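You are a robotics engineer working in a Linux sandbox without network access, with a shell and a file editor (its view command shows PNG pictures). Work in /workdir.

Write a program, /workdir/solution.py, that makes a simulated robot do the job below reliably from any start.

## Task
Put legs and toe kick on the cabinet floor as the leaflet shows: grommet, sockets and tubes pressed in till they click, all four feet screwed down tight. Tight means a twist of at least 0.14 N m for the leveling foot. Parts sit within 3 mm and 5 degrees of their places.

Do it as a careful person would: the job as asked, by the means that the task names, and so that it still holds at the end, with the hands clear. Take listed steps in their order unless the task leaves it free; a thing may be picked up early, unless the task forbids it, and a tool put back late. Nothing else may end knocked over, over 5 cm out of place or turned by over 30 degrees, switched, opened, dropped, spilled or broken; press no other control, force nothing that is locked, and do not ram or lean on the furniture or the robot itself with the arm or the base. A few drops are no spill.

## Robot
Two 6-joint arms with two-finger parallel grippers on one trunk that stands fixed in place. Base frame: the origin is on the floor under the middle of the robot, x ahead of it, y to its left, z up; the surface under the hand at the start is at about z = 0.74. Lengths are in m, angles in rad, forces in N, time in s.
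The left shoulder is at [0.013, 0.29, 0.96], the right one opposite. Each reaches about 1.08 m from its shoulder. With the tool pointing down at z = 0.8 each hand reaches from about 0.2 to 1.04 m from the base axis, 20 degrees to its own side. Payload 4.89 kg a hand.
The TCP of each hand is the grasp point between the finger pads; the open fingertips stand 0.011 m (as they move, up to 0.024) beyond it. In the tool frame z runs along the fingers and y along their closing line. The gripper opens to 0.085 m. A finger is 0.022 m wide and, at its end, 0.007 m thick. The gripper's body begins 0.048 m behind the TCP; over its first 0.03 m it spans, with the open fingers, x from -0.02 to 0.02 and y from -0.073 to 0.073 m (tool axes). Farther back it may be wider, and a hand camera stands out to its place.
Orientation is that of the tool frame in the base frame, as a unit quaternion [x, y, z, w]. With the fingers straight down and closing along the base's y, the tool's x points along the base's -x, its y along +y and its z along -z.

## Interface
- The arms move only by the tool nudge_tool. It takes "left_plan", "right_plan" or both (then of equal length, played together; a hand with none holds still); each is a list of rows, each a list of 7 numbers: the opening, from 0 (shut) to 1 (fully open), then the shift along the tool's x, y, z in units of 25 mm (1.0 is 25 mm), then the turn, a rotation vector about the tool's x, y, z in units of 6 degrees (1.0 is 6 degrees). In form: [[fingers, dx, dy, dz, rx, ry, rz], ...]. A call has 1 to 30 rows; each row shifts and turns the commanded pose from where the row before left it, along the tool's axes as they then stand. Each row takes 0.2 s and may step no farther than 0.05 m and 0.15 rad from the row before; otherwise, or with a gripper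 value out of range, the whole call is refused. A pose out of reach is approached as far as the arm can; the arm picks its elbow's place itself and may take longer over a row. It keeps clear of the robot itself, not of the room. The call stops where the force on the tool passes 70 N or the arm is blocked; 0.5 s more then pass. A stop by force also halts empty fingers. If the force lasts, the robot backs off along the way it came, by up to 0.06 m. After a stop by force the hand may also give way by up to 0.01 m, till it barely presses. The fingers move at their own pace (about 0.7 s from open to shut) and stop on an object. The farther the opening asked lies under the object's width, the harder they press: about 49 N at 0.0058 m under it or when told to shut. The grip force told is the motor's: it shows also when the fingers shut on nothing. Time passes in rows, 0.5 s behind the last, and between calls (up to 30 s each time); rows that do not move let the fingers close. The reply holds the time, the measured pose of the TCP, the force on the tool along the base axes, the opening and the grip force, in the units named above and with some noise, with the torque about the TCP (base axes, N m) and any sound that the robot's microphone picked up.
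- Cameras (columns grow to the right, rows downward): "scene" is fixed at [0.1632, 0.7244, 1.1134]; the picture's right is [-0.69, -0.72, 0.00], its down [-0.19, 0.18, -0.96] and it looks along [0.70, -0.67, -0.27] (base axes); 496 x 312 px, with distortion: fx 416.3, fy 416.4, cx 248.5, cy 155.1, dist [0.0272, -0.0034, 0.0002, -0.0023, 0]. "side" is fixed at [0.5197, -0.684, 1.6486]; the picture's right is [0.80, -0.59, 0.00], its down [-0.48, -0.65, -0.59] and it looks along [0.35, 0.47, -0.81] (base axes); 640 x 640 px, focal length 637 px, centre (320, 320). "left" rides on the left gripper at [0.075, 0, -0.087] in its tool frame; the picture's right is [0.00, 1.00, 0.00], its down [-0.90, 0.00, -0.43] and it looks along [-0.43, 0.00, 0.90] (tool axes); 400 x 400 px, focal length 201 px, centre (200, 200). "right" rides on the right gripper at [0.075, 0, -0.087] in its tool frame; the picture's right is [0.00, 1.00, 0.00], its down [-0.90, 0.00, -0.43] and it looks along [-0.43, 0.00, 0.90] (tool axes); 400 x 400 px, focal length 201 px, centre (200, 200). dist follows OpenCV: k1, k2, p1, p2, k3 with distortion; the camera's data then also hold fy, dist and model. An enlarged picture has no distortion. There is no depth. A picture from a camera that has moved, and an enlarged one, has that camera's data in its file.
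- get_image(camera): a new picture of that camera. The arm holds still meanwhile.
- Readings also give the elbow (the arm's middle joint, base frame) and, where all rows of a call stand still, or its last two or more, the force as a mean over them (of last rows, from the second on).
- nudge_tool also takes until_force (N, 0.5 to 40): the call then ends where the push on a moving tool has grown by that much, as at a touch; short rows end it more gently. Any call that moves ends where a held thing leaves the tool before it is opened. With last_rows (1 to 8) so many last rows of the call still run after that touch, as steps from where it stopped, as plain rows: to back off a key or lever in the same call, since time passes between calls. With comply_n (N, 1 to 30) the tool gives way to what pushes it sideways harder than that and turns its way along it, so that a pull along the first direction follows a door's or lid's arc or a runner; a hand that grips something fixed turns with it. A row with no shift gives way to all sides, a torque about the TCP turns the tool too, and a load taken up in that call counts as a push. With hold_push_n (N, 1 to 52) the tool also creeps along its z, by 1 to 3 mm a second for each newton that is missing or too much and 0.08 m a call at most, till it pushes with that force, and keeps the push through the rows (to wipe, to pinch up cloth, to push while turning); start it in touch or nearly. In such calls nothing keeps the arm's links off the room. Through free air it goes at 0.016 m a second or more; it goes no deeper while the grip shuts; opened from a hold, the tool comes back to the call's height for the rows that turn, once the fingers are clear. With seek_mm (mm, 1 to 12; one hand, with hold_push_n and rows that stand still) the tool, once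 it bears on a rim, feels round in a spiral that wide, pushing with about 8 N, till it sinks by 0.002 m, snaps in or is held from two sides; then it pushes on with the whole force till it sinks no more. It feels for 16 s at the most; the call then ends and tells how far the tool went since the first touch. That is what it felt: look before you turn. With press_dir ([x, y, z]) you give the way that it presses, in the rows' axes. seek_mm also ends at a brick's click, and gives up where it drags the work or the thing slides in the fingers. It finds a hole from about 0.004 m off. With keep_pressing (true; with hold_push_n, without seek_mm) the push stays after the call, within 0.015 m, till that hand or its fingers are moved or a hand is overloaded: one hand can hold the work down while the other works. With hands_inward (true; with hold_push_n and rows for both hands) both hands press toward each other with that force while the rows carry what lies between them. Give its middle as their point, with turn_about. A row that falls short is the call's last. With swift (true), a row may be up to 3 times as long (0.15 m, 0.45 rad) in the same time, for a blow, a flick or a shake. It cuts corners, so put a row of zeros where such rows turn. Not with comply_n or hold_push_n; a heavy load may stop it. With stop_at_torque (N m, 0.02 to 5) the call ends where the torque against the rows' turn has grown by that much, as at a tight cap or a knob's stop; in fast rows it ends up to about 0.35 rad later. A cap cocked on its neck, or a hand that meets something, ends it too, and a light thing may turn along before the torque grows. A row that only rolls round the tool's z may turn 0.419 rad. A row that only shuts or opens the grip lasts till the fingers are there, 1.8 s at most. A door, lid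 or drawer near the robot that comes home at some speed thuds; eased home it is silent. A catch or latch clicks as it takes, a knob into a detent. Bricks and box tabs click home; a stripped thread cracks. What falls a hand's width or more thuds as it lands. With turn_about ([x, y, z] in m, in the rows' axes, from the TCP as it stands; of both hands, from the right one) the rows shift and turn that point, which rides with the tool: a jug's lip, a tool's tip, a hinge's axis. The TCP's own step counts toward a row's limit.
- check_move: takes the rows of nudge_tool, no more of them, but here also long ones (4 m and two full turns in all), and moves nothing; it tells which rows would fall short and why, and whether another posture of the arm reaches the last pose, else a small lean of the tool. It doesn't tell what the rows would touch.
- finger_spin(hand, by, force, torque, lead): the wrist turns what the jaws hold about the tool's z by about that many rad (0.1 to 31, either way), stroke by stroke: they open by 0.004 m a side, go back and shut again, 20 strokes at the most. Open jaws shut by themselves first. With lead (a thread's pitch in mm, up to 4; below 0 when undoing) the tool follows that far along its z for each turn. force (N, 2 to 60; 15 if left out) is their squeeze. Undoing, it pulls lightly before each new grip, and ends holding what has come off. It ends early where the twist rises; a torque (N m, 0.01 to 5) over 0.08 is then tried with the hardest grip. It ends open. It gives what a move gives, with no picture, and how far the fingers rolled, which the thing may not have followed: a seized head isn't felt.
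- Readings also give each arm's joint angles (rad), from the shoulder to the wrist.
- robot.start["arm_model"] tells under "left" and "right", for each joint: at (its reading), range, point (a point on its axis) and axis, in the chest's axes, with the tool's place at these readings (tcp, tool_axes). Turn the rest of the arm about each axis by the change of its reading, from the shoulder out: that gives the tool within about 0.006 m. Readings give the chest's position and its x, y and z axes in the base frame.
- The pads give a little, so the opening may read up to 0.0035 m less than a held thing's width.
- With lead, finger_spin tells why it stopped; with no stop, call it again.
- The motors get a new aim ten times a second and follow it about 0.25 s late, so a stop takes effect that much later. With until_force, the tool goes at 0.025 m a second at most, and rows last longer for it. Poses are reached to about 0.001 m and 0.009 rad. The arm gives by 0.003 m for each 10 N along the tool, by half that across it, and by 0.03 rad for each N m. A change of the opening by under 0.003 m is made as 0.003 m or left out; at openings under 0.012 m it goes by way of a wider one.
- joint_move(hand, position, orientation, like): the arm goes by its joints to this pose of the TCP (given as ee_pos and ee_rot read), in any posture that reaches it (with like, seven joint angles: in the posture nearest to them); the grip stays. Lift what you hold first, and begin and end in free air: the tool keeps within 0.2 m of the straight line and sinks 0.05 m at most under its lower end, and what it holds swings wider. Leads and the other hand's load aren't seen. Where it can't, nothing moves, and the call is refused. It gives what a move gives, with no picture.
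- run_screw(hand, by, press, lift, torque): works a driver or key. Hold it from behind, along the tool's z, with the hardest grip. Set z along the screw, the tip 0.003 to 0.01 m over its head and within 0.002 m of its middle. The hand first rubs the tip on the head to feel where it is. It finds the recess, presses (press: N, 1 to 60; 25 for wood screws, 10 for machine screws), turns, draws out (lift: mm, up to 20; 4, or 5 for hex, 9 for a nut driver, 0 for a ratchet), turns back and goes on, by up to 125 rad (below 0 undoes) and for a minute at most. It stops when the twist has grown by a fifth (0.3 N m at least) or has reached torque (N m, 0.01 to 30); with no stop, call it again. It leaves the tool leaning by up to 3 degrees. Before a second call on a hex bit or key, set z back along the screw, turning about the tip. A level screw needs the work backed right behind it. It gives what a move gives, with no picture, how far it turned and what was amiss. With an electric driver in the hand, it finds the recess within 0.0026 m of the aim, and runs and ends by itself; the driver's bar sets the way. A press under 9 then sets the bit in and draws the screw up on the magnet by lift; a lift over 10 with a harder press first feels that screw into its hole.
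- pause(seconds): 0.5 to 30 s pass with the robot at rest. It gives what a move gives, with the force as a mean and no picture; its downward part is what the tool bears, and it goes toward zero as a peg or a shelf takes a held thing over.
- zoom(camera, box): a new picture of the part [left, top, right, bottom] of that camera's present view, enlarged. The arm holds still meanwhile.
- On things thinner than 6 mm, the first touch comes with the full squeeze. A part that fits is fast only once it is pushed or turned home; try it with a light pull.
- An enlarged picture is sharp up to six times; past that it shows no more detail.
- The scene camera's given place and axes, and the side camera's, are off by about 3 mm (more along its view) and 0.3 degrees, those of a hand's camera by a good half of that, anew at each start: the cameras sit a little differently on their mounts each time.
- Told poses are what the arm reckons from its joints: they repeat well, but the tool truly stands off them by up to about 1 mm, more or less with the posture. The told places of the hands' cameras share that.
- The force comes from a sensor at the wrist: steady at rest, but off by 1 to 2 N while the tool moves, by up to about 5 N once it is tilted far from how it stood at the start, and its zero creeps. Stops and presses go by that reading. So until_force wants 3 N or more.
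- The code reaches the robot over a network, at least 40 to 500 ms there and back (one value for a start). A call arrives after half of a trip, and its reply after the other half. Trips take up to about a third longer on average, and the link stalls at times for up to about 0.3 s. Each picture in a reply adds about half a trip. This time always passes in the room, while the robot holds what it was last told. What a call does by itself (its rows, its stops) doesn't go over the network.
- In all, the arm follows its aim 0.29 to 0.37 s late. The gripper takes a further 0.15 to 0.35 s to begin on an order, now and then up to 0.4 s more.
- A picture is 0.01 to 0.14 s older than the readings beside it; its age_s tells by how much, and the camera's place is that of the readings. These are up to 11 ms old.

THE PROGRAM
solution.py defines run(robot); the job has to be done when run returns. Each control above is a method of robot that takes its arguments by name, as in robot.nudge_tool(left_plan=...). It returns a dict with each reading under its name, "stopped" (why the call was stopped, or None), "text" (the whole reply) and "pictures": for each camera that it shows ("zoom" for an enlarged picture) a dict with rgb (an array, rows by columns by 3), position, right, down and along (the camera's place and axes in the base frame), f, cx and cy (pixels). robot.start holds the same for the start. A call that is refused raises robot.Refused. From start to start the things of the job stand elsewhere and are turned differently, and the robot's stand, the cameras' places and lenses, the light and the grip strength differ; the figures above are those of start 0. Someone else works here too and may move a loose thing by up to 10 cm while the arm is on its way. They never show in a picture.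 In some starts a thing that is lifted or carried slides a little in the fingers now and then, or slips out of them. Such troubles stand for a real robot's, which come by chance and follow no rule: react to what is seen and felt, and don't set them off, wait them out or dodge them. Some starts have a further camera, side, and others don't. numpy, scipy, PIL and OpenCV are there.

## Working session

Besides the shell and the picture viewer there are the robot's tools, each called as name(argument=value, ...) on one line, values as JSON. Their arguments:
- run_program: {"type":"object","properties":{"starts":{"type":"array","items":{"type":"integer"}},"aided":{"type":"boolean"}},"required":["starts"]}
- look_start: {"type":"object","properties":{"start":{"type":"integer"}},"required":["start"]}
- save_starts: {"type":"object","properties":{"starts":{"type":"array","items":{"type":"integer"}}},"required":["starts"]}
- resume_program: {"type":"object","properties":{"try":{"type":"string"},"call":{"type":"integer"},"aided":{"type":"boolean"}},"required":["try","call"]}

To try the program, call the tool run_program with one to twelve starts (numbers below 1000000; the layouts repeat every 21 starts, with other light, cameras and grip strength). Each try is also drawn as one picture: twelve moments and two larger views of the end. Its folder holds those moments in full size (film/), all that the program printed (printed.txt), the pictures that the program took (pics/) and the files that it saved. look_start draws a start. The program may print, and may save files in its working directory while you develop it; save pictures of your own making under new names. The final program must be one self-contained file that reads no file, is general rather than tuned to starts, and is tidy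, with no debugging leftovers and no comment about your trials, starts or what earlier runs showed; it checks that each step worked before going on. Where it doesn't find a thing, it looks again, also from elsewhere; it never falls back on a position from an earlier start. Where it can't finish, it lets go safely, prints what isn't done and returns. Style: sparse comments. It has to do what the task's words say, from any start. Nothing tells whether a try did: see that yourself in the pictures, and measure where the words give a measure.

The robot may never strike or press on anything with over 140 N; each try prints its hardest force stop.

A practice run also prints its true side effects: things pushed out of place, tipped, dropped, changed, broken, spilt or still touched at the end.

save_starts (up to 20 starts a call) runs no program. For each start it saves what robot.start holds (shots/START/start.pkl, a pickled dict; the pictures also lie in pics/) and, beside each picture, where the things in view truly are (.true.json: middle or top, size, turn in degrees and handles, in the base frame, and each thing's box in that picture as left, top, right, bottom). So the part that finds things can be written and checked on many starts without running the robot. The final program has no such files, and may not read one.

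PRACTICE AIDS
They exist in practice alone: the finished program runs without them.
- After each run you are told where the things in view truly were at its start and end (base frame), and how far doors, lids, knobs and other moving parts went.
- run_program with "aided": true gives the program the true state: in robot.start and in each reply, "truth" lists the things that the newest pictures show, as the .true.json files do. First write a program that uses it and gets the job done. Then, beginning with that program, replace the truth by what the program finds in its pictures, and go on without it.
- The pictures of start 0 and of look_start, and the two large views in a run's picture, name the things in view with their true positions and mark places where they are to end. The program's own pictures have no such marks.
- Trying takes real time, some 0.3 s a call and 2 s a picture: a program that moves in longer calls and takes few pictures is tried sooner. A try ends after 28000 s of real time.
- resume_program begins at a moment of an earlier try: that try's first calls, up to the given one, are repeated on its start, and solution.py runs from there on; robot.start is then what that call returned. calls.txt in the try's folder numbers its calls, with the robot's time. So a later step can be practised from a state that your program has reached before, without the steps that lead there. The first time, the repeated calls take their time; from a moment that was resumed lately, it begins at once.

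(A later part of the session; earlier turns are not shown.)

```bash
cd /workdir && ls && wc -l src/*.py && python3 sm.py 017 | cut -c1-400 | head -40
```

```text
cal.pkl
chk.py
devwrap.py
drops.py
dv.py
edit.py
exp1.py
exp2.py
exp3.py
exp4.py
exp5.py
explib.py
fake.py
lf.pkl
mk.sh
mont.py
o1.txt
o2.txt
old
p1.py
p2.py
p3.py
pics
r1.pkl
r2.pkl
runs
shots
sm.py
solution.py
src
start0
t1.py
t10.py
t11.py
t12.py
t13.py
t14.py
t15.py
t16.py
t17.py
t18.py
t19.py
t2.py
t20.py
t21.py
t22.py
t23.py
t24.py
t25.py
t26.py
t27.py
t28.py
t3.py
t4.py
t5.py
t6.py
t7.py
t8.py
t9.py
truth.py
view
vt.py
  172 src/a_kin.py
  176 src/b_shapes.py
  161 src/c_view.py
   70 src/d_panel.py
  246 src/e_find.py
  405 src/f_plan.py
  159 src/g_arm.py
  537 src/h_job.py
 1926 total
10: [90] G0 S1 S2 (t6) x S3 S4 T1 T2 T3 ph re [90] (deaf) top <#358 the tube did not click> <#381 the tube is held fast> T4 K (late) x x x x x x x <#548 the foot would not go into its seat> relay s3.0 F1 s3.0 F2 s3.0 F3 (t-7) x x s3.0 F4
106: [0] G0 (t-5) (late) <#100 drop socket> [0] S1 S2 (late) <#175 drop socket> [0] S3 (t6) x x x S4 T1 (move) re T2 (move) (late) x x x T3 ph re [90] (weak) top T4 K (late) <#529 drop foot> [180] s3.0 F1 s3.0 F2 s3.0 F3 noplan MISS#867 [180] noplan clearNone shoveF FAILED-F4
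109: [90] <#94 the fingers did not close on the grommet> ph ph [0] G0 (late) <#166 drop socket> [0] S1 S2 S3 S4 T1 T2 relay T3 (move) re [90] T4 K s3.0 F1 s3.0 F2 (late) x x x x x <#761 the foot did not come tight> ph ph ph ph ph x <#966 the foot did not come tight> [180] ph ph ph relay ph ph ph ph x <#1275 the hand met something on its way to the foot> WRONG#1310 ph ph ph ph WRONG#1410 re ph ph p
112: G0 S1 re [0] S2 S3 (move) re [0] (deaf) top <#218 the socket did not click> <#241 the socket is held fast> S4 (late) x x x x x x T1 T2 (late) x T3 relay T4 K s3.0 F1 s3.0 F2 s3.0 F3 s3.0 F4
113: G0 S1 (t4) x (weak) top S2 S3 (deaf) top <#220 the socket did not click> <#243 the socket is held fast> S4 [90] (late) x T1 (deaf) (late) top <#356 the tube did not click> <#379 the tube is held fast> T2 T3 (move) re [90] T4 <#459 drop toe kick> [K81] relay [K0] (t-6) (late) <#509 drop toe kick> [K176] [0] noplan noplan clearNone shoveF FAILED-K (late) <#560 drop foot> [0] (t-4) s3.0 F1 s3.0 
114: (late) <#71 drop grommet> [0] top G0 S1 S2 S3 (late) S4 T1 T2 T3 relay T4 K s3.0 F1 s3.0 F2 s3.0 F3 s3.0 F4
115: [90] (t6) (weak) top <#114 the grommet did not click> G0 S1 S2 S3 <#232 drop socket REAL> [90] [0] (weak) top S4 <#295 drop tube REAL> [90] T1 T2 T3 T4 K s3.0 F1 (move) re s3.0 F2 s3.0 F3 s3.0 F4
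116: (late) <#71 drop grommet> [26] (t-4) G0 re [0] [0] S1 (t-6) S2 (t-6) x x S3 S4 (late) x T1 (t7) x T2 T3 T4 K s3.0 F1 s3.0 F2 s3.0 F3 s3.0 F4
117: (deaf) top <#95 the grommet did not click> <#120 the grommet is held fast> G0 S1 S2 (late) <#193 drop socket> [0] (weak) top S3 S4 (t6) x T1 T2 (t3) (late) <#355 drop tube> WRONG#369 relay T3 relay T4 K s3.0 F1 s3.0 F2 (late) <#734 drop foot> WRONG#750 s3.2 F3 s3.0 F4
118: G0 (deaf) top <#119 the socket did not click> <#143 the socket is held fast> S1 (t-7) x x S2 (late) x (weak) S3 S4 re T1 (late) T2 ph relay T3 relay T4 K s3.0 F1 s3.0 F2 s3.0 F3 s3.0 F4
119: G0 S1 S2 (t4) (weak) top S3 (deaf) top <#206 the socket did not click> <#229 the socket is held fast> S4 T1 T2 (move) re [90] T3 relay T4 (t4) K s3.0 F1 (t-3) s3.0 F2 (move) re [0] s3.0 F3 s3.0 F4
120: (deaf) top <#102 the grommet did not click> <#125 the grommet is held fast> G0 (move) re [0] S1 S2 (t-6) S3 S4 [90] (deaf) top <#325 the tube did not click> <#348 the tube is held fast> T1 T2 (move) re (deaf) top <#439 the tube did not click> <#462 the tube is held fast> T3 relay T4 <#523 drop toe kick> [K1] K re [0] s3.0 F1 (late) <#691 drop foot> ph [180] s3.0 F2 (late) <#820 drop foot> [18
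```

```bash
cd /workdir && cat src/f_plan.py
```

```text
# ---------------------------------------------------------------- planning

HOVER, SHOVE = 0.05, 0.05
RISES = np.r_[0:0.12:0.01, 0.12:0.23:0.02]
LEANS = np.array([0, 10, 20, 28, 36, 45, 54, 70, 90, 110, 125, 135, 144]) * DEG
Grasp = namedtuple("Grasp", "tool width opening cost")
Stance = namedtuple("Stance", "cost tool")
Move = namedtuple("Move", "cost arm thing grasp pick put goal final")
GLIMPSED, SEEN, EXAMINED = range(3)  # how far a thing's shape and pose are trusted


class Thing:
    """A part as it is believed to lie."""

    def __init__(self, guess, trust):
        self.merit, self.shape, self.T = guess
        self.trust, self.seen_from, self.last_view = trust, np.inf, None
        self.fitted, self.hard_to_see, self.failed = False, False, []

    def seen_as(self, guess, view):
        """Takes the pose that a view gives, unless it was seen from nearer before."""
        distance, self.last_view = norm(self.middle - view.eye), view
        if distance < max(self.seen_from, 0.22):
            (self.merit, self.shape, self.T), self.seen_from = guess, distance

    @property
    def middle(self):
        return carry(self.T, self.shape.middle)

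    @property
    def blocks(self):
        return placed(self.T, self.shape.blocks)

    @property
    def screens(self):
        """Groups of points whose hulls hide what lies behind the thing."""
        return [carry(T, np.vstack([circle(corner, radius, 12)[0] for corner in corners(*zip(-half, half))]))
                for T, half, radius in self.blocks]


class Solids:
    """Blocks over a level floor, for asking how much room is left."""

    def __init__(self, blocks, floor):
        self.frames = np.array([inverse(T) for T, _, _ in blocks])
        self.halves, self.radii = np.array([b[1] for b in blocks])[:, None], np.array([b[2] for b in blocks])[:, None]
        self.floor = floor

    def distances(self, points):
        x, y, z = np.moveaxis(np.abs(carry_each(self.frames, points)) - self.halves, -1, 0)
        across = np.where((x > 0) & (y > 0), np.hypot(x, y), np.maximum(x, y)) - self.radii
        return np.where((across > 0) & (z > 0), np.hypot(across, z), np.maximum(across, z)).min(axis=0)

    def room(self, arm, T, opening, load=None):
        """The least gap that the arm leaves at a pose; below 0 if it collides or can't reach."""
        balls = arm.balls(T, opening, load)
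        if balls is None or lowest_point(*balls) < self.floor or arm.meets_other(*balls):
            return -1.0
        return (self.distances(balls[0]) - balls[1]).min()


def lowest_point(points, radii):
    return (points[:, 2] - radii * np.where(radii > 0.02, 1.2, 1)).min()


def lean_of(T):
    return np.arccos(np.clip(-T[2, 2], -1, 1))


def backed(T, rise=HOVER):
    """The tool drawn back along its own axis."""
    return shifted(T, T[:3, 2] * rise / T[2, 2])


def round_grasps(shape, final):
    """Ways to hold a turned part, leant about the closing line: (tool, width, cost)."""
    def both_ways(lean, at, depth, cost=0.0, width=shape.width, aside=0.0):
        for side in (1, -1) if lean else (1,):
            R = aimed(0, side * lean)
            yield pose(Z * at + (depth - fingertip(width)) * R[:, 2] + side * aside * R[:, 0], R), width, cost

    lowest = 0.004 if shape is GROMMET and not final else shape.lowest
    for lean in LEANS[LEANS <= (shape.steepest if final else np.pi)]:
        sin, cos = np.sin(lean), np.cos(lean)
        if shape is TUBE and lean > 30 * DEG:
            yield from both_ways(lean, shape.grip_at, (0.0128 - 0.011 * abs(cos)) / sin)
            for at, width in () if final else ((0.018, 0.03), (0.04, 0.03), (0.074, 0.026)):
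                yield from both_ways(lean, at - 0.012 * cos, (0.006 - 0.011 * abs(cos)) / sin, 1.5, width)
        elif cos > 0.5 and (depth := (shape.grip_at - lowest - 0.011 * sin) / cos) > 0.0025:
            yield from both_ways(lean, shape.grip_at, min(depth, 0.018))
        elif not final:
            yield from both_ways(lean, shape.brim, 0.008, 0.5, shape.brim_width)
            if cos < -0.5:
                radius, _, length = shape.drums[0]
                depth = min(0.008, 0.42 * length)
                yield from both_ways(lean, length - 0.0012 - depth * (sin - cos), depth, 1, 2 * radius, 0.011 - depth)
    if not final:  # shallow holds, for a part that has come to lie against something
        yield from both_ways(0, shape.height, 0.007, 3, 0.026 if shape is TUBE else shape.width)
        if shape is not TUBE:
            yield from both_ways(np.pi / 2, shape.brim, 0.002, 3, shape.brim_width)


def kick_grasps(final):
    """Ways to hold the toe kick: by the board's faces, or by a ring to stand it up."""
    for roll in (np.eye(3), turn(Z * np.pi)):
        for lean, along in itertools.product(np.array([0, 12, -12, 25, -25]) * DEG, (0, 0.04, -0.04)):
            R = aimed(0, lean) @ roll
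            yield pose([along, 0, 0.064] + (0.018 - fingertip(KICK.width)) * R[:, 2], R), KICK.width, 1.5 * (along != 0)
        for ring, lean in itertools.product([] if final else KICK.rings, LEANS[LEANS > 25 * DEG]):
            R = aimed(-np.pi / 2, lean) @ roll
            yield pose(ring + (0.012 - fingertip(2 * KICK.rim)) * R[:, 2], R), 2 * KICK.rim, 0.5


@functools.cache
def grasps(shape, final):
    """Each way to hold a part, as the tool's pose in the part's frame, with a wide and a narrow opening."""
    return [Grasp(tool, width, round(width + spare, 4), cost + tight)
            for tool, width, cost in (kick_grasps(final) if shape is KICK else round_grasps(shape, final))
            for spare, tight in ((0.02, 0), (0.01, 1.2))]


def tipped(shape, T, tool):
    """Eases a steep lean of the tool by setting the part down on its edge, from where it drops into its rest."""
    by = np.clip(lean_of(tool) - 45 * DEG, 0, 15 * DEG) * unit(cross(Z, tool[:3, 2]))
    heights = [carry(U, shape.hull)[:, 2].min() for U in (T, turned_about(T, T[:3, 3], by))]
    return shifted(turned_about(tool, T[:3, 3], by), Z * (heights[0] - heights[1]))


def stances(arm, shape, T, grasp, solids, rise, may_tip):
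    """The tool poses from which the arm can take or leave a part at T, best first."""
    rolls = [0, 7, 14, 19, -7, -14, -19]
    spins = [0] if shape is KICK else range(0, 360, 10) if upright(T) else rolls + [180 + roll for roll in rolls]
    steepest = (66 if shape is KICK else 56) * DEG
    found = []
    for spin in spins:
        tool = T @ pose(Z * 0, turn(Z * spin * DEG)) @ grasp.tool
        lean = lean_of(tool)
        if may_tip and 45 * DEG < lean < 70 * DEG:
            tool = tipped(shape, T, tool)
        q = arm.kin.solve(tool) if lean_of(tool) < steepest else None
        if q is None or arm.kin.solve(shifted(tool, Z * rise)) is None:
            continue
        room = solids.room(arm, tool, grasp.opening)
        for other in (backed(tool, 0.02), backed(tool), shifted(tool, Z * 0.02), shifted(tool, Z * rise)):
            room = min(room, solids.room(arm, other, grasp.opening)) if room > 0.003 else room
        if room > 0.003:
            strain = ramp(q[2], 0.6, 0.2) + ramp(abs(q[5]), 2.2, 3) / 2 + abs(q[5]) / 20 + abs(q[4] - np.pi / 2) / 4
            found.append(Stance(3 * ramp(room, 0.015, 0.003) ** 2 + strain + lean + abs(tool[2, 1]), tool))
    return sorted(found, key=lambda stance: stance.cost)


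class Bench:
    """What stands on the bench, and the moves that can be made among it."""

    def __init__(self, panel, arms):
        self.panel, self.arms = panel, arms
        self.things, self.fixtures, self.screens, self.kick_axis = [], [], [], np.zeros(3)
        self.known_ground = list(carry(panel, corners((-0.13, 0.13), (-0.18, 0.18), [0])))

    def add_leaflet(self, edge):
        sheet = edge @ pose(Z * 0, turn(Y * LEAFLET_LEAN)) @ pose(Z * LEAFLET_HALF[2])
        half = LEAFLET_HALF + 0.015 * Y
        self.fixtures.append((sheet, half, 0))
        self.screens.append(np.vstack([carry(sheet, corners(*zip(-half, half))),
                                       carry(edge, corners([0.2], (-half[1], half[1]), [0]))]))

    def add_rest(self, kick):
        self.fixtures += placed(kick, KICK_REST)

    def seat(self, shape, hole):
        if shape is KICK:
            return self.panel @ pose((HOLES[3, 0] - KICK.rings[0, 1]) * X, turn(-Z * np.pi / 2))
        return pose(carry(self.panel, HOLES[hole] + Z * shape.seat))

    def loose(self, *shapes):
        return [thing for thing in self.things if thing.shape in shapes and not thing.fitted]

    def expected(self):
        """The turned shapes of which some are still loose."""
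        fitted = [thing.shape for thing in self.things if thing.fitted]
        return [shape for shape in ROUNDS if fitted.count(shape) < (1 if shape is GROMMET else 4)]

    def forget(self, thing):
        if thing.shape is KICK:
            self.kick_axis = thing.T[:3, 0]
        self.things = [other for other in self.things if other is not thing]

    def drop_glimpses(self):
        self.things = [thing for thing in self.things if thing.trust > GLIMPSED or thing.merit > CERTAIN]

    def hiding(self, things):
        return self.screens + [points for thing in things for points in thing.screens]

    def around(self, thing):
        """The screens of everything but this thing and what it may be perched on."""
        return self.hiding(other for other in self.things if other.trust > GLIMPSED and not overlap(other, thing))

    def ground(self, point):
        return self.panel[2, 3] if over_panel(self.panel, point) else TABLE

    def solids(self, floor, *without):
        blocks = self.fixtures + [b for thing in self.things if thing not in without for b in thing.blocks]
        if floor != self.panel[2, 3]:
            blocks += placed(self.panel, [block(PANEL_MIDDLE, PANEL_HALF), *JIG])
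        return Solids(blocks, floor)

    def route(self, arm, goal):
        """A path of tool poses to the goal that rises where things are in the way. A load is carried low."""
        thing, opening, load, margin = None, arm.opening, None, 0.016
        if arm.load:
            thing, opening = arm.load.thing, arm.load.grasp.width
            load = carry(inverse(arm.load.grasp.tool), thing.shape.hull)
            margin = 0.03 if thing.shape is KICK else 0.02
        start = arm.kin.within_reach(arm.aim, 0.02, SLACK)
        if start is None or arm.kin.solve(goal, SLACK) is None:
            raise Trouble(f"the {arm.side} arm is out of its range")
        floor = min(lowest_point(*arm.balls(T, opening, load)) - 0.004 for T in (start, goal))
        solids = self.solids(min(TABLE + 0.045, floor), thing)

        def room(T):
            return -1.0 if T is None else solids.room(arm, T, opening, load)

        def at_height(T, z, inward=0):
            return arm.kin.within_reach(shifted(T, Z * (z - T[2, 3]) - X * inward), slack=SLACK)

        def clear_height(T):
            low, rooms = min(start[2, 3], goal[2, 3]) if thing else max(T[2, 3], cruise), []
            while len(rooms) < len(RISES) and max(rooms, default=0) < margin:
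                rooms.append(room(at_height(T, low + RISES[len(rooms)])))
            return low + RISES[np.argmax(rooms)]

        if room(goal) < 0:
            raise Trouble(f"no room for the {arm.side} arm")
        cruise = min(max(start[2, 3], goal[2, 3]), TABLE + 0.17)
        least = min(margin, room(start), room(goal)) - 0.002
        for inward, extra in itertools.product((0, 0.1), (0, 0.015, 0.05, 0.1)):
            ends = [at_height(T, T[2, 3], inward) for T in (start, goal)]
            if any(T is None for T in ends):
                continue
            track = thinned(arm.kin.sweep(*ends), 0.015)
            way = np.cumsum([0] + [np.dot(gap(A, B), [1, 0.1]) for A, B in zip(track, track[1:])])
            slopes = np.maximum(np.abs(way[:, None] - way) - 0.02, 0)
            heights = (np.array([clear_height(T) for T in track]) - slopes).max(axis=1) + extra
            stops = [at_height(T, z) for T, z in zip(track, heights)]
            if all(T is not None for T in stops):
                legs = [arm.kin.sweep(*leg) for leg in ([start, stops[0]], stops, [stops[-1], goal])]
                if all(room(T) >= least for leg in legs for T in leg):
                    return [T for leg in legs for T in thinned(leg, 0.026 if thing else 0.042)] + [goal]
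        raise Trouble(f"no clear way for the {arm.side} arm")

    def on_bench(self, points, margin):
        """Whether points lie over the part of the bench that things were seen to stand on."""
        known, points = (carry(inverse(self.panel), p)[:, :2] for p in (self.known_ground, points))
        return np.all((points > known.min(axis=0) - margin) & (points < known.max(axis=0) + margin))

    def staging(self, thing, goal, rest):
        """Free places to put a part down for a new grasp, as (point, yaw), nearest to its way first."""
        shape, known = thing.shape, carry(inverse(self.panel), self.known_ground)[:, :2]
        low, high = known.min(axis=0), known.max(axis=0)
        spots = carry(self.panel, corners(np.arange(low[0], high[0], 0.03), np.arange(low[1], high[1], 0.03), [0]))
        spots = [p * [1, 1, 0] + Z * TABLE for p in spots if not over_panel(self.panel, p, 0.03)]
        turned = shape is KICK or not upright(resting(shape, rest, spots[0], 0))
        if not turned:
            spots += list(carry(self.panel, [(0, 0.07, 0), (0, -0.07, 0), (0.07, 0, 0), (-0.07, 0, 0)]))

        def detour(p):
            stretch = min(norm((p - arm.kin.base)[:2]) for arm in self.arms)
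            return norm(p - thing.middle) + norm(p - goal[:3, 3]) + 3 * max(0, stretch - 0.72)

        used = []
        for p in sorted(spots, key=detour):
            if len(used) >= 16 or any(norm(p - other) < 0.055 for other in used):
                continue
            solids = self.solids(p[2], thing)
            for yaw in np.arange(0, 360, 30 if turned else 360) * DEG:
                hull = carry(resting(shape, rest, p, yaw), shape.hull)
                if self.on_bench(hull, 0.025) and solids.distances(hull).min() > (0.025 if p[2] == TABLE else 0.011):
                    used += [] if used and used[-1] is p else [p]
                    yield p, yaw

    def options(self, thing, T, final, picking):
        """For each arm and grasp, a function that gives the best stance at T, or None."""
        solids = self.solids(self.ground(carry(T, thing.shape.middle)), thing)
        rise = HOVER if picking or not final else thing.shape.entry + 0.025
        may_tip = not (picking or final or thing.shape in (TUBE, KICK))

        @functools.cache
        def best(arm, index):
            grasp = grasps(thing.shape, final)[index]
            return next(iter(stances(arm, thing.shape, T, grasp, solids, rise, may_tip)), None)

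        return best

    def cheapest(self, thing, picks, puts, goal, final):
        """The best move of a thing to the goal, or None."""
        moves = []
        for arm in self.arms:
            for index, grasp in enumerate(grasps(thing.shape, final)):
                pick = picks(arm, index)
                put = pick and puts(arm, index)
                if put:
                    failures = sum(2 * (move.arm is arm and move.grasp is grasp) + 0.5 for move in thing.failed)
                    cost = pick.cost + put.cost + grasp.cost + failures + 0.5 * (EXAMINED - thing.trust)
                    moves.append(Move(cost, arm, thing, grasp, pick.tool, put.tool, goal, final))
        return min(moves, key=lambda move: move.cost, default=None)

    def relays(self, thing, goal, rest):
        """Moves that put a thing down in one of its rests, from where a new grasp takes it further."""
        picks, seats = self.options(thing, thing.T, False, True), self.options(thing, goal, True, False)
        if not self.cheapest(thing, picks, picks, goal, False):
            return
        final = rest == 0
        for spot in self.staging(thing, goal, rest):
            stage, onward = resting(thing.shape, rest, *spot), goal if final else resting(thing.shape, 0, *spot)
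            first = self.cheapest(thing, picks, self.options(thing, stage, False, False), stage, False)
            puts = seats if final else self.options(thing, onward, False, False)
            second = first and self.cheapest(thing, self.options(thing, stage, final, True), puts, onward, final)
            if second:
                yield first._replace(cost=first.cost + second.cost + 1.5)

    def in_the_way(self, shape, goal):
        """The loose parts that lie on a seat or over it."""
        swept = np.vstack([carry(goal, shape.hull) + Z * rise for rise in np.linspace(0, shape.entry + 0.025, 4)])
        return [thing for thing in self.loose(*ROUNDS, KICK) if Solids(thing.blocks, 0).distances(swept).min() < 0.008]

    def plan(self, shape, goal):
        """The next move that brings a part of this shape to the goal, straight or by way of new grasps."""
        things = [thing for thing in self.loose(shape) if set(self.in_the_way(shape, goal)) <= {thing}]
        found = [move for thing in things if (move := self.cheapest(
            thing, self.options(thing, thing.T, True, True), self.options(thing, goal, True, False), goal, True))]
        if all(move.cost > 6 for move in found):
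            found += [move for thing in things for move in itertools.islice(self.relays(thing, goal, 0), 6)]
        if shape is not TUBE and not found:
            found += [move for thing in things for move in itertools.islice(self.relays(thing, goal, 2), 6)]
        return min(found, key=lambda move: move.cost, default=None)

    def clearing(self, shape, goal):
        """A move that takes a part off the seat, or a neighbour away from a part that can't be got at; or None."""
        tasks = [(0, goal[:3, 3], thing) for thing in self.in_the_way(shape, goal)]
        tasks = tasks or [(norm(stuck.middle - thing.middle), stuck.middle, thing)
                          for stuck in self.loose(shape) for thing in self.loose(*ROUNDS) if thing is not stuck]
        for (distance, point, thing), rest in itertools.product(sorted(tasks, key=lambda task: task[0]), (0, 1)):
            picks = self.options(thing, thing.T, False, True)
            for spot in self.staging(thing, thing.T, rest) if distance < 0.11 else []:
                stage = resting(thing.shape, rest, *spot)
                if norm(spot[0] - point) > 0.13:
                    if move := self.cheapest(thing, picks, self.options(thing, stage, False, False), stage, False):
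                        return move
        return None

    def shove(self, thing):
        """The best way to push a hemmed-in part into the open with shut fingers, as (arm, start, end), or None."""
        ground, hull, found = self.ground(thing.middle), carry(thing.T, thing.shape.hull), []
        solids, others = self.solids(ground), self.solids(ground, thing)
        for way in circle(Z * 0, 1, 24)[0]:
            gaps = [others.distances(hull + way * by).min() for by in np.linspace(0, SHOVE, 5)]
            if min(gaps) < gaps[0] - 0.001 or not self.on_bench(hull + way * SHOVE, 0.08):
                continue
            behind = thing.middle * [1, 1, 0] - way * (((thing.middle - hull) @ way).max() + 0.014)
            heading = np.arctan2(way[1], way[0])
            for arm, height, yaw, lean, roll in itertools.product(
                    self.arms, (0.008, 0.023), np.arange(8) * np.pi / 4, (0, 0.35, 0.7), np.arange(4) * np.pi / 2):
                R = turn(-turn(Z * yaw) @ Y * lean) @ aimed(heading + roll)
                start = pose(behind + Z * (ground + height) - R[:, 2] * fingertip(0), R)
                end = shifted(start, way * SHOVE)
                rooms = itertools.chain((solids.room(arm, T, 0) for T in (start, backed(start, 0.02), backed(start))),
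                                        (others.room(arm, T, 0) for T in between(start, end, 0.012) + [backed(end)]))
                if all(room > 0.003 for room in rooms):
                    found.append((min(gaps[-1], 0.03) - 0.01 * lean - 0.3 * height - 0.02 * way[0], arm, start, end))
        return max(found, key=lambda option: option[0])[1:] if found else None

    def stroke(self, foot):
        """The best way to turn a foot: the arm, the grasp, the pose where a stroke begins, and its angle."""
        solids, best = self.solids(self.panel[2, 3], foot), (0, None)
        centre, sink = foot.T[:3, 3], THREAD_PITCH * (THREAD_TURNS + 0.5)
        for arm, grasp in itertools.product(self.arms, grasps(FOOT, True)):
            if grasp.cost:
                continue
            run, roll = [], None
            for spin in np.arange(0, -720, -10) * DEG:
                tool = turned_about(foot.T @ grasp.tool, centre, Z * spin)
                passed = tool, shifted(tool, -Z * sink), backed(tool, 0.03)
                room = min(solids.room(arm, T, grasp.opening) for T in passed)
                q = arm.kin.solve(tool)
                before, roll = roll, q[5] if q is not None and room > 0.004 else None
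                if roll is None or before is None or abs(roll - before) > 1:
                    run = []
                run.append(tool)
                angle = min((len(run) - 1) // 3 * 30, 270) * DEG
                worth = np.sqrt(angle) * (1 - lean_of(tool) / 2)
                if worth > best[0] + 1e-6:
                    best = worth, (arm, grasp, run[0], angle)
        return best[1]


def thinned(path, step=0.042):
    """Picks from a dense path as few poses as keep each row short enough."""
    kept = [path[0]]
    for T, following in zip(path[1:], path[2:]):
        shift, angle = gap(kept[-1], following)
        if shift > step or angle > 0.14:
            kept.append(T)
    return kept + [path[-1]]
```

```bash
cd /workdir && cat src/g_arm.py
```

```text
# ---------------------------------------------------------------- moving

class Lost(Trouble):
    """The held part has left the fingers."""


class Arm:
    """One arm. It keeps track of its commanded pose, aim, since rows are steps from there."""

    def __init__(self, robot, side):
        self.robot, self.side, self.reading = robot, side, robot.start
        self.kin = Kinematics(robot.start["arm_model"][side], np.array(robot.start["chest position"]))
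        self.outward = 1 if side == "left" else -1
        self.aim, self.opening, self.correction = self.tool, FULL_OPEN, np.eye(4)
        self.load, self.clicked = None, False
        self.home = pose([0.58, 0.5 * self.outward, 1.03], aimed(0))
        points, radii = self.balls(self.home, FULL_OPEN)
        self.other_at_home = points[radii > 0.02] * [1, -1, 1], radii[radii > 0.02]

    def balls(self, T, opening, load=None):
        """The arm and its load at a pose, as centres and radii; None if the pose is out of reach."""
        q = self.kin.solve(T, SLACK)
        if q is None:
            return None
        (hand, hand_radii), (links, link_radii) = hand_balls(opening), self.kin.balls(q)
        held = np.zeros((0, 3)) if load is None else carry(T, load)
        return np.vstack([carry(T, hand), links, held]), np.r_[hand_radii, link_radii, np.zeros(len(held))]

    def meets_other(self, points, radii):
        across = points[:, 1] * self.outward < -0.2
        centres, sizes = self.other_at_home
        return across.any() and (cdist(points[across], centres) - radii[across, None] - sizes).min() < 0.05

    def post(self, x, y, z, heading, lean):
        """A pose to look over the bench from; y and the heading count outward."""
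        return self.kin.within_reach(pose([x, y * self.outward, z], aimed(heading * self.outward * DEG, lean * DEG)))

    def aimed_at(self, point, distance, heading, lean, leeway):
        """A pose whose camera sees a point just above the fingers; None if there is none within the leeway."""
        R = aimed(heading * self.outward * DEG, lean * DEG)
        sight = distance * unit(Z - 0.2 * X) + CAMERA_MOUNT[:3, 3]
        return self.kin.within_reach(pose(point - R @ sight, R), leeway)

    def read(self, name):
        return np.array(self.reading[f"{self.side}_{name}"], float)

    @property
    def tool(self):
        return pose(self.read("ee_pos"), Rotation.from_quat(self.read("ee_rot")).as_matrix())

    @property
    def force(self):
        return self.read("contact_force")

    @property
    def width(self):
        return float(self.read("gripper_width"))

    def twist(self, point):
        """The torque on the hand about the upright through a point."""
        return (self.read("moment") + cross(self.read("ee_pos") - point, self.force))[2]

    def take(self, reply):
        self.reading = reply
        self.clicked |= any(sound in str(reply.get("heard")) for sound in ("snap", "click"))
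        if reply["stopped"]:
            self.aim = self.tool
        if self.load and self.width < self.load.grasp.width - 0.01:
            name, self.load = self.load.thing.shape.name, None
            raise Lost(f"the {name} slipped out of the fingers")

    def follow(self, path, **stops):
        """Runs through tool poses, one a row. Tells whether it got to the end without a stop."""
        for first in range(0, len(path), 30):
            piece = [self.aim] + path[first:first + 30]
            steps = [inverse(A) @ B for A, B in zip(piece, piece[1:])]
            rows = [np.r_[min(1, self.opening / FULL_OPEN), S[:3, 3] / 0.025, rotvec(S[:3, :3]) / (6 * DEG)].tolist()
                    for S in steps]
            try:
                reply = self.robot.nudge_tool(**{self.side + "_plan": rows}, **stops)
            except self.robot.Refused as refusal:
                raise Trouble(f"a move was refused: {refusal}") from None
            self.aim = piece[-1]
            self.take(reply)
            if reply["stopped"]:
                return False
        return True

    def glide(self, path):
        """Follows a path through free air, and eases aim toward the pose that was reached."""
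        if not self.follow(path):
            raise Trouble(f"the {self.side} arm was stopped: {self.reading['stopped']}")
        if norm(self.force) > 15:
            raise Trouble(f"the {self.side} hand met something")
        shift, angle = gap(self.aim, self.tool)
        far = shift > 0.002 or angle > 0.015
        self.aim = self.tool if far else between(self.aim, self.tool, shift / 3.5 + 1e-9)[0]

    def straight(self, goal, step=0.02):
        self.glide(between(self.aim, goal, step))

    def feel(self, goal, force):
        """Moves slowly toward the goal; tells whether it got there without a touch."""
        return self.follow(between(self.aim, goal, 0.005), until_force=force)

    def trim(self, goal, axes=(1, 1, 1)):
        """Makes up for what the tool has fallen short of the goal by."""
        self.follow([shifted(self.aim, (goal - self.tool)[:3, 3] * axes)])

    def jaws(self, opening):
        self.opening = opening
        self.follow([self.aim])

    def rest(self, seconds=0.5):
        self.take(self.robot.pause(seconds=seconds))

    def look(self):
        self.rest()
        picture = self.robot.zoom(camera=self.side, box=[0, 0, 400, 400])["pictures"]["zoom"]
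        return View(picture, self.read("ee_pos"), self.width, self.correction)

    def press(self, base, most, deepest):
        """Pushes down harder step by step until a click is heard."""
        for _ in range(12):
            push = self.force[2] - base[2]
            if self.clicked or push > most - 3 or self.tool[2, 3] < deepest:
                break
            if not self.follow(between(self.aim, shifted(self.aim, -Z * GIVE * min(10, most - push)), 0.002)):
                break

    def unload(self, base):
        for _ in range(4):
            push = self.force[2] - base[2]
            if push < 4:
                break
            self.follow(between(self.aim, shifted(self.aim, Z * GIVE * 0.8 * (push - 1)), 0.004))

    def lift(self, goal, base):
        """Lifts the held part, unless it holds fast against a light pull. Tells whether it came free."""
        gripped, light_pull = self.aim, 9 if self.load.thing.shape is KICK else 3.5
        self.follow(between(gripped, shifted(gripped, 0.008 * Z), 0.004))
        if (base - self.force)[2] > light_pull:
            self.follow(between(self.aim, gripped, 0.004))
            return False
        self.straight(goal, 0.01)
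        return True

    def let_go(self, opening):
        self.load = None
        self.jaws(opening)
        self.aim = self.tool
        self.withdraw(backed(self.aim))

    def withdraw(self, goal):
        """Draws the empty hand away. A call may end early where the fingers come off what they pressed on."""
        if not self.follow(between(self.aim, goal, 0.0125)):
            self.straight(goal, 0.0125)
```

```bash
cd /workdir && sed -n 1,290p src/h_job.py
```

```text
# ---------------------------------------------------------------- looking about

# Places to look from, for the left hand: x, y, z, heading and lean in degrees. The right hand mirrors them.
OVERVIEW = [(0.76, 0.42, 1.05, 0, 0), (0.92, 0.36, 1.02, 0, 15), (0.78, 0.2, 1.05, 0, 0)]
ELSEWHERE = [(0.66, 0.3, 1.02, 0, 0), (0.7, 0.02, 1.05, 0, 0), (0.8, 0.28, 1.02, 90, 0), (0.9, 0.5, 1.0, 0, 15),
             (0.8, 0.4, 1.02, -90, 0), (0.92, 0.15, 1.02, 0, 20), (0.66, 0.55, 1.02, 0, 0), (0.8, 0.1, 1.02, -90, 0)]
# Headings and leans to look at a point from.
PANEL_VIEWS = [(0, 0), (0, 25), (80, 0), (-90, 0), (-100, -25), (-170, -20)]
CLOSE_VIEWS = [(0, 0), (80, 15), (-90, 15), (0, 25), (45, 25), (-45, 25), (0, 40)]


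class Scout:
    """Takes the arms about the bench and keeps track of what is on it."""

    def __init__(self, robot):
        self.arms, self.bench = [Arm(robot, "left"), Arm(robot, "right")], None

    def move_to(self, arm, goal):
        if self.bench:
            arm.glide(self.bench.route(arm, goal))
        else:
            arm.glide(thinned(arm.kin.sweep(arm.aim, goal)))

    def park(self, arm):
        if gap(arm.aim, arm.home)[0] > 0.02:
            self.move_to(arm, arm.home)

    def travel(self, arm, goal):
        self.park(self.arms[arm is self.arms[0]])
        self.move_to(arm, goal)

    def back_off(self):
        """Lifts a low hand off whatever it may have met."""
        for arm in self.arms:
            if arm.aim[2, 3] < TABLE + 0.17:
                arm.follow(between(arm.aim, arm.tool, 0.008))
                arm.follow(between(arm.aim, backed(arm.aim, 0.03), 0.008), until_force=15)

    def look_from(self, arm, T, opening=FULL_OPEN):
        if arm.opening > opening or self.bench and self.bench.solids(TABLE).room(arm, T, arm.opening) < 0.008:
            arm.opening = opening
        self.travel(arm, T)
        if arm.opening < opening:
            arm.jaws(opening)
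        return arm.look()

    def views_from(self, posts):
        """A view from each of the posts, (arm, pose), that can be got to."""
        for arm, T in posts:
            if T is not None and self.bench.solids(TABLE).room(arm, T, FULL_OPEN) > 0.02:
                try:
                    view = self.look_from(arm, T)
                except Trouble:
                    self.back_off()
                else:
                    yield view

    def views_of(self, point, distance):
        arms = sorted(self.arms, key=lambda arm: -arm.outward * point[1])
        return self.views_from((arm, arm.aimed_at(point, distance, *angles, 0.06))
                               for arm in arms for angles in CLOSE_VIEWS)

    def views(self, near=None):
        """Views of the bench from one place after another, beginning with those of a point."""
        if near is not None:
            yield from itertools.islice(self.views_of(near * [1, 1, 0] + Z * TABLE, 0.33), 3)
        arms = sorted(self.arms, key=lambda arm: 0 if near is None else -arm.outward * near[1])
        for places in (OVERVIEW + ELSEWHERE[:1], ELSEWHERE[1:]):
            yield from self.views_from((arm, arm.post(*place)) for arm in arms for place in places)

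    def survey(self):
        """Finds the panel, calibrates both cameras on it, and finds the leaflet and the parts."""
        panel, overviews, closeups, panels = None, [], [], []
        for arm in self.arms:
            views = [self.look_from(arm, arm.post(*place)) for place in OVERVIEW]
            further = (self.look_from(arm, arm.post(*place)) for place in ELSEWHERE[1:])
            found = (find_panel(view) for view in itertools.chain(views[::-1], further))
            panel = next((T for T in found if T is not None), None) if panel is None else panel
            if panel is None:
                raise Trouble("the panel was not found")
            posts = [arm.aimed_at(panel[:3, 3], 0.29, *angles, 0.3) for angles in PANEL_VIEWS]
            near = [self.look_from(arm, T) for T in posts if T is not None]
            arm.correction, panel = calibrate(near, panel)
            for view in views + near:
                view.correct(arm.correction)
            overviews, closeups, panels = overviews + views, closeups + near, panels + [panel]
        self.bench = Bench(between(*panels, gap(*panels)[0] / 1.5 + 1e-9)[0], self.arms)
        self.bench.add_leaflet(find_leaflet(overviews + closeups, self.bench.panel))
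        self.bench.add_rest(self.find_toe_kick(itertools.chain(overviews, self.views()), 6).T)
        for view in overviews + closeups[::6]:
            self.notice(view, tumbled=False)

    def find_toe_kick(self, views, least):
        """Gathers views till they show the toe kick. Its ends look alike, so it is taken to have turned the least."""
        bench, seen = self.bench, []
        for view in views:
            seen.append(view)
            if len(seen) >= least:
                guess = find_kick(seen[-6:], bench.panel, bench.hiding(thing for thing in bench.things if thing.fitted))
                if guess.merit > 1.85:
                    for stale in bench.loose(KICK):
                        bench.forget(stale)
                    kick = Thing(guess, EXAMINED)
                    if kick.T[:3, 0] @ bench.kick_axis + kick.T[2, 2] / 2 < 0:
                        kick.T = turned_about(kick.T, kick.middle, np.pi * kick.T[:3, 1])
                    bench.things.append(kick)
                    return kick
        raise Trouble("the toe kick was not found")

    def search(self, wanted, near=None):
        """Looks about until all the wanted parts are known, and examines whatever might be one of them."""
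        bench, views, dismissed, least = self.bench, self.views(near), [], CONVINCING + 0.1

        def lacking():
            return {shape for shape in wanted
                    if sum(thing.trust > GLIMPSED for thing in bench.loose(shape)) < wanted.count(shape)}

        if KICK in lacking():
            self.find_toe_kick(views, 3)
        while tones := {shape.tone for shape in lacking()}:
            leads = [thing for thing in bench.loose(*ROUNDS) if thing.trust == GLIMPSED and thing.shape.tone in tones
                     and thing.merit > least and not any(overlap(thing, other) for other in dismissed)]
            if leads:
                lead = best_of(leads)
                self.examine(lead)
                dismissed += [lead] if lead.trust == GLIMPSED else []
            elif view := next(views, None):
                self.notice(view)
                least -= 0.04
            else:
                break
        bench.drop_glimpses()

    def notice(self, view, near=None, tumbled=True):
        """Takes in a view. It may add parts, bear them out, cast doubt on them or show them gone."""
        bench, unexplained = self.bench, []
        plastic = plastic_in(view, bench.panel)
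        for thing in bench.loose(*ROUNDS):
            shape, clear = thing.shape, view.without(bench.around(thing))
            core = carry(thing.T, shape.middle + 0.7 * (shape.hull - shape.middle))
            in_sight = view.shown(core) > 0.9 and unit(view.eye - thing.middle)[2] > 0.5
            guess = best_of(slid(shape, thing.T, [v], 0.003) for v in (view, clear))
            if thing.trust > GLIMPSED and guess.merit > CONVINCING:
                thing.seen_as(guess, view)
            elif in_sight and sample(plastic, view.project(core)).mean() < 0.3:
                bench.forget(thing)
            else:
                unexplained.append(thing)
        explained = [thing for thing in bench.things if thing not in unexplained]
        taken = bench.solids(TABLE, *unexplained)
        rest = view.without(bench.hiding(explained))
        for guess in distinct(guess_rounds(rest, bench.panel, bench.expected(), near, 0.17, tumbled)):
            seen = Thing(guess, GLIMPSED)
            thing = next((thing for thing in unexplained if overlap(guess, thing)), None)
            if taken.distances(seen.middle[None])[0] < 0.008:
                continue
            if thing is None:
                seen.seen_as(guess, view)
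                bench.things.append(seen)
            elif not tumbled and same_place(thing, seen) and min(thing.merit, guess.merit) > CONVINCING:
                thing.trust = SEEN
                thing.seen_as(guess, view)
            elif guess.merit > (thing.merit if thing.trust == GLIMPSED else CERTAIN):
                (thing.merit, thing.shape, thing.T), thing.trust = guess, GLIMPSED

    def examine(self, thing):
        """Looks closely at a turned part to settle what it is and how it lies. Forgets it if nothing is there."""
        bench, views, guesses, best = self.bench, [], [], None
        hull, doubted = carry(thing.T, thing.shape.hull), thing.trust != SEEN or thing.failed
        for view in self.views_of(thing.middle, 0.26):
            paints(view, bench.panel)
            clear = view.without(bench.around(thing))
            if view.shown(hull) < 0.9 or clear.shown(hull) < 0.5:
                continue
            found = guess_rounds(clear, bench.panel, bench.expected(), thing.middle, 0.05)
            found.append(slid(thing.shape, thing.T, [clear], 0.003))
            found = [guess for guess in found if guess.merit > 0.6]
            views, guesses = views + [clear], guesses + found
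            if found and not doubted and (guess := best_of(found)).merit > CERTAIN and alike(guess, thing, 0.006):
                best = guess
            if best or len(views) == 3 or not guesses:
                break
        best = best or guesses and identify(guesses, views)
        if best and best.merit > FAINT:
            thing.merit, thing.shape, thing.T = best
            thing.trust, thing.seen_from = EXAMINED, 0
        else:
            thing.trust = GLIMPSED
            bench.forget(thing)

    def confirm(self, move):
        """Looks at a part once more on the way to it. Gives the pose to take it from, or None to plan anew."""
        bench, arm, thing = self.bench, move.arm, move.thing
        shape, before = thing.shape, Guess(thing.merit, thing.shape, thing.T)
        roomy = bench.solids(TABLE).room(arm, backed(move.pick), FULL_OPEN) > 0.008
        view = self.look_from(arm, backed(move.pick), FULL_OPEN if roomy else move.grasp.opening)
        if shape is KICK:
            strength, thing.T = fit(KICK, thing.T, [view], [0.008 * X, 0.008 * Y], [0.05 * Z])
            if strength < 0.7 or gap(before.T, thing.T)[0] > 0.01:
                thing.T = before.T
                self.find_toe_kick(self.views(thing.middle), 3)
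                return None
        self.notice(view, thing.middle)
        bench.drop_glimpses()
        if thing not in bench.things or thing.trust < EXAMINED:
            return None
        if shape is not KICK and thing.last_view is not view and not thing.hard_to_see:
            self.examine(thing)
            thing.hard_to_see = alike(before, thing, 0.003)
            return None
        pick = thing.T @ inverse(before.T) @ move.pick
        solids = bench.solids(bench.ground(thing.middle), thing)
        passed = pick, backed(pick, 0.02), shifted(pick, Z * HOVER)
        return pick if all(solids.room(arm, T, move.grasp.opening) > 0.0015 for T in passed) else None

    def offsets(self, things):
        """How far each of these fitted things is seen from where it should be; endless if it is missing or askew."""
        centre = self.bench.panel[:3, 3] + 0.05 * Z
        views = list(self.views_from((arm, arm.aimed_at(centre, 0.32, *angles, 0.1))
                                     for arm in self.arms for angles in ((0, 25), (80, 0))))
        for thing in things:
            strength, T = settle(thing.shape, thing.T, views, [0.003, 0.003, 0.003, 0.02, 0.02, 0.02])
            there = strength > 0.5 and T[2, 2] > np.cos(0.1 if thing.shape is KICK else 0.2)
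            yield carry(T, thing.shape.middle) - thing.middle if there else np.full(3, np.inf)


# ---------------------------------------------------------------- the job

STEPS = [(GROMMET, [0]), (SOCKET, [1, 2, 3, 4]), (TUBE, [1, 2, 3, 4]), (KICK, [0]), (FOOT, [1, 2, 3, 4])]
HOLE_NAMES = ["", " at the back left", " at the back right", " at the front left", " at the front right"]
TIGHT = 0.3  # N m
SCREWED_DOWN = -Z * THREAD_PITCH * THREAD_TURNS
IN_PLACE = 0.0045  # what the task allows, and what the cameras may be off


class Job(Scout):
    """Fits the parts in the leaflet's order."""

    def __init__(self, robot):
        super().__init__(robot)
        self.to_do = [(shape, hole) for shape, holes in STEPS for hole in holes]

    @property
    def wanted(self):
        return [shape for shape, _ in self.to_do]

    def pick_up(self, move):
        """Grips and lifts a part. One that holds fast against a light pull is left; in its seat it has clicked home."""
        arm, thing, name = move.arm, move.thing, move.thing.shape.name
        arm.opening = move.grasp.opening
        arm.glide(between(arm.aim, backed(move.pick)) + [backed(move.pick)] * 2)
        base = arm.force
        allowed = 0.005 if arm.feel(move.pick, 7) else 0.002
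        short = gap(arm.tool, move.pick)[0]
        if short > allowed:
            arm.withdraw(backed(move.pick))
            raise Trouble(f"the hand met something on its way to the {name}")
        if short > 0.001 and not arm.reading["stopped"]:
            arm.trim(move.pick)
        arm.jaws(0)
        arm.rest()
        if not -0.006 < arm.width - move.grasp.width < 0.0025:
            arm.let_go(move.grasp.opening)
            raise Trouble(f"the fingers did not close on the {name}")
        arm.load = move
        if not arm.lift(shifted(move.pick, Z * HOVER), base):
            shape, hole = self.to_do[0]
            seat = self.bench.seat(shape, hole)
            if thing.shape is shape and norm((thing.T - seat)[:2, 3]) < 0.005:
                thing.T, thing.fitted = seat, True
            arm.let_go(move.grasp.opening)
            raise Trouble(f"the {name} is held fast")

    def put_down(self, move, put, goal):
        arm, thing = move.arm, move.thing
        self.travel(arm, shifted(put, Z * HOVER))
        arm.straight(shifted(put, 0.02 * Z))
        base = arm.force
        arm.feel(shifted(put, -0.006 * Z), 4)
        arm.unload(base)
        thing.T, thing.trust, thing.seen_from, thing.hard_to_see = goal, SEEN, np.inf, False
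        arm.let_go(move.grasp.opening)

    def lower_in(self, arm, put, entry):
        """Lowers the held part into its seat; tells whether it has passed the seat's mouth."""
        above = shifted(put, Z * (entry + 0.012))
        arm.straight(above, 0.008)
        base = arm.force
```

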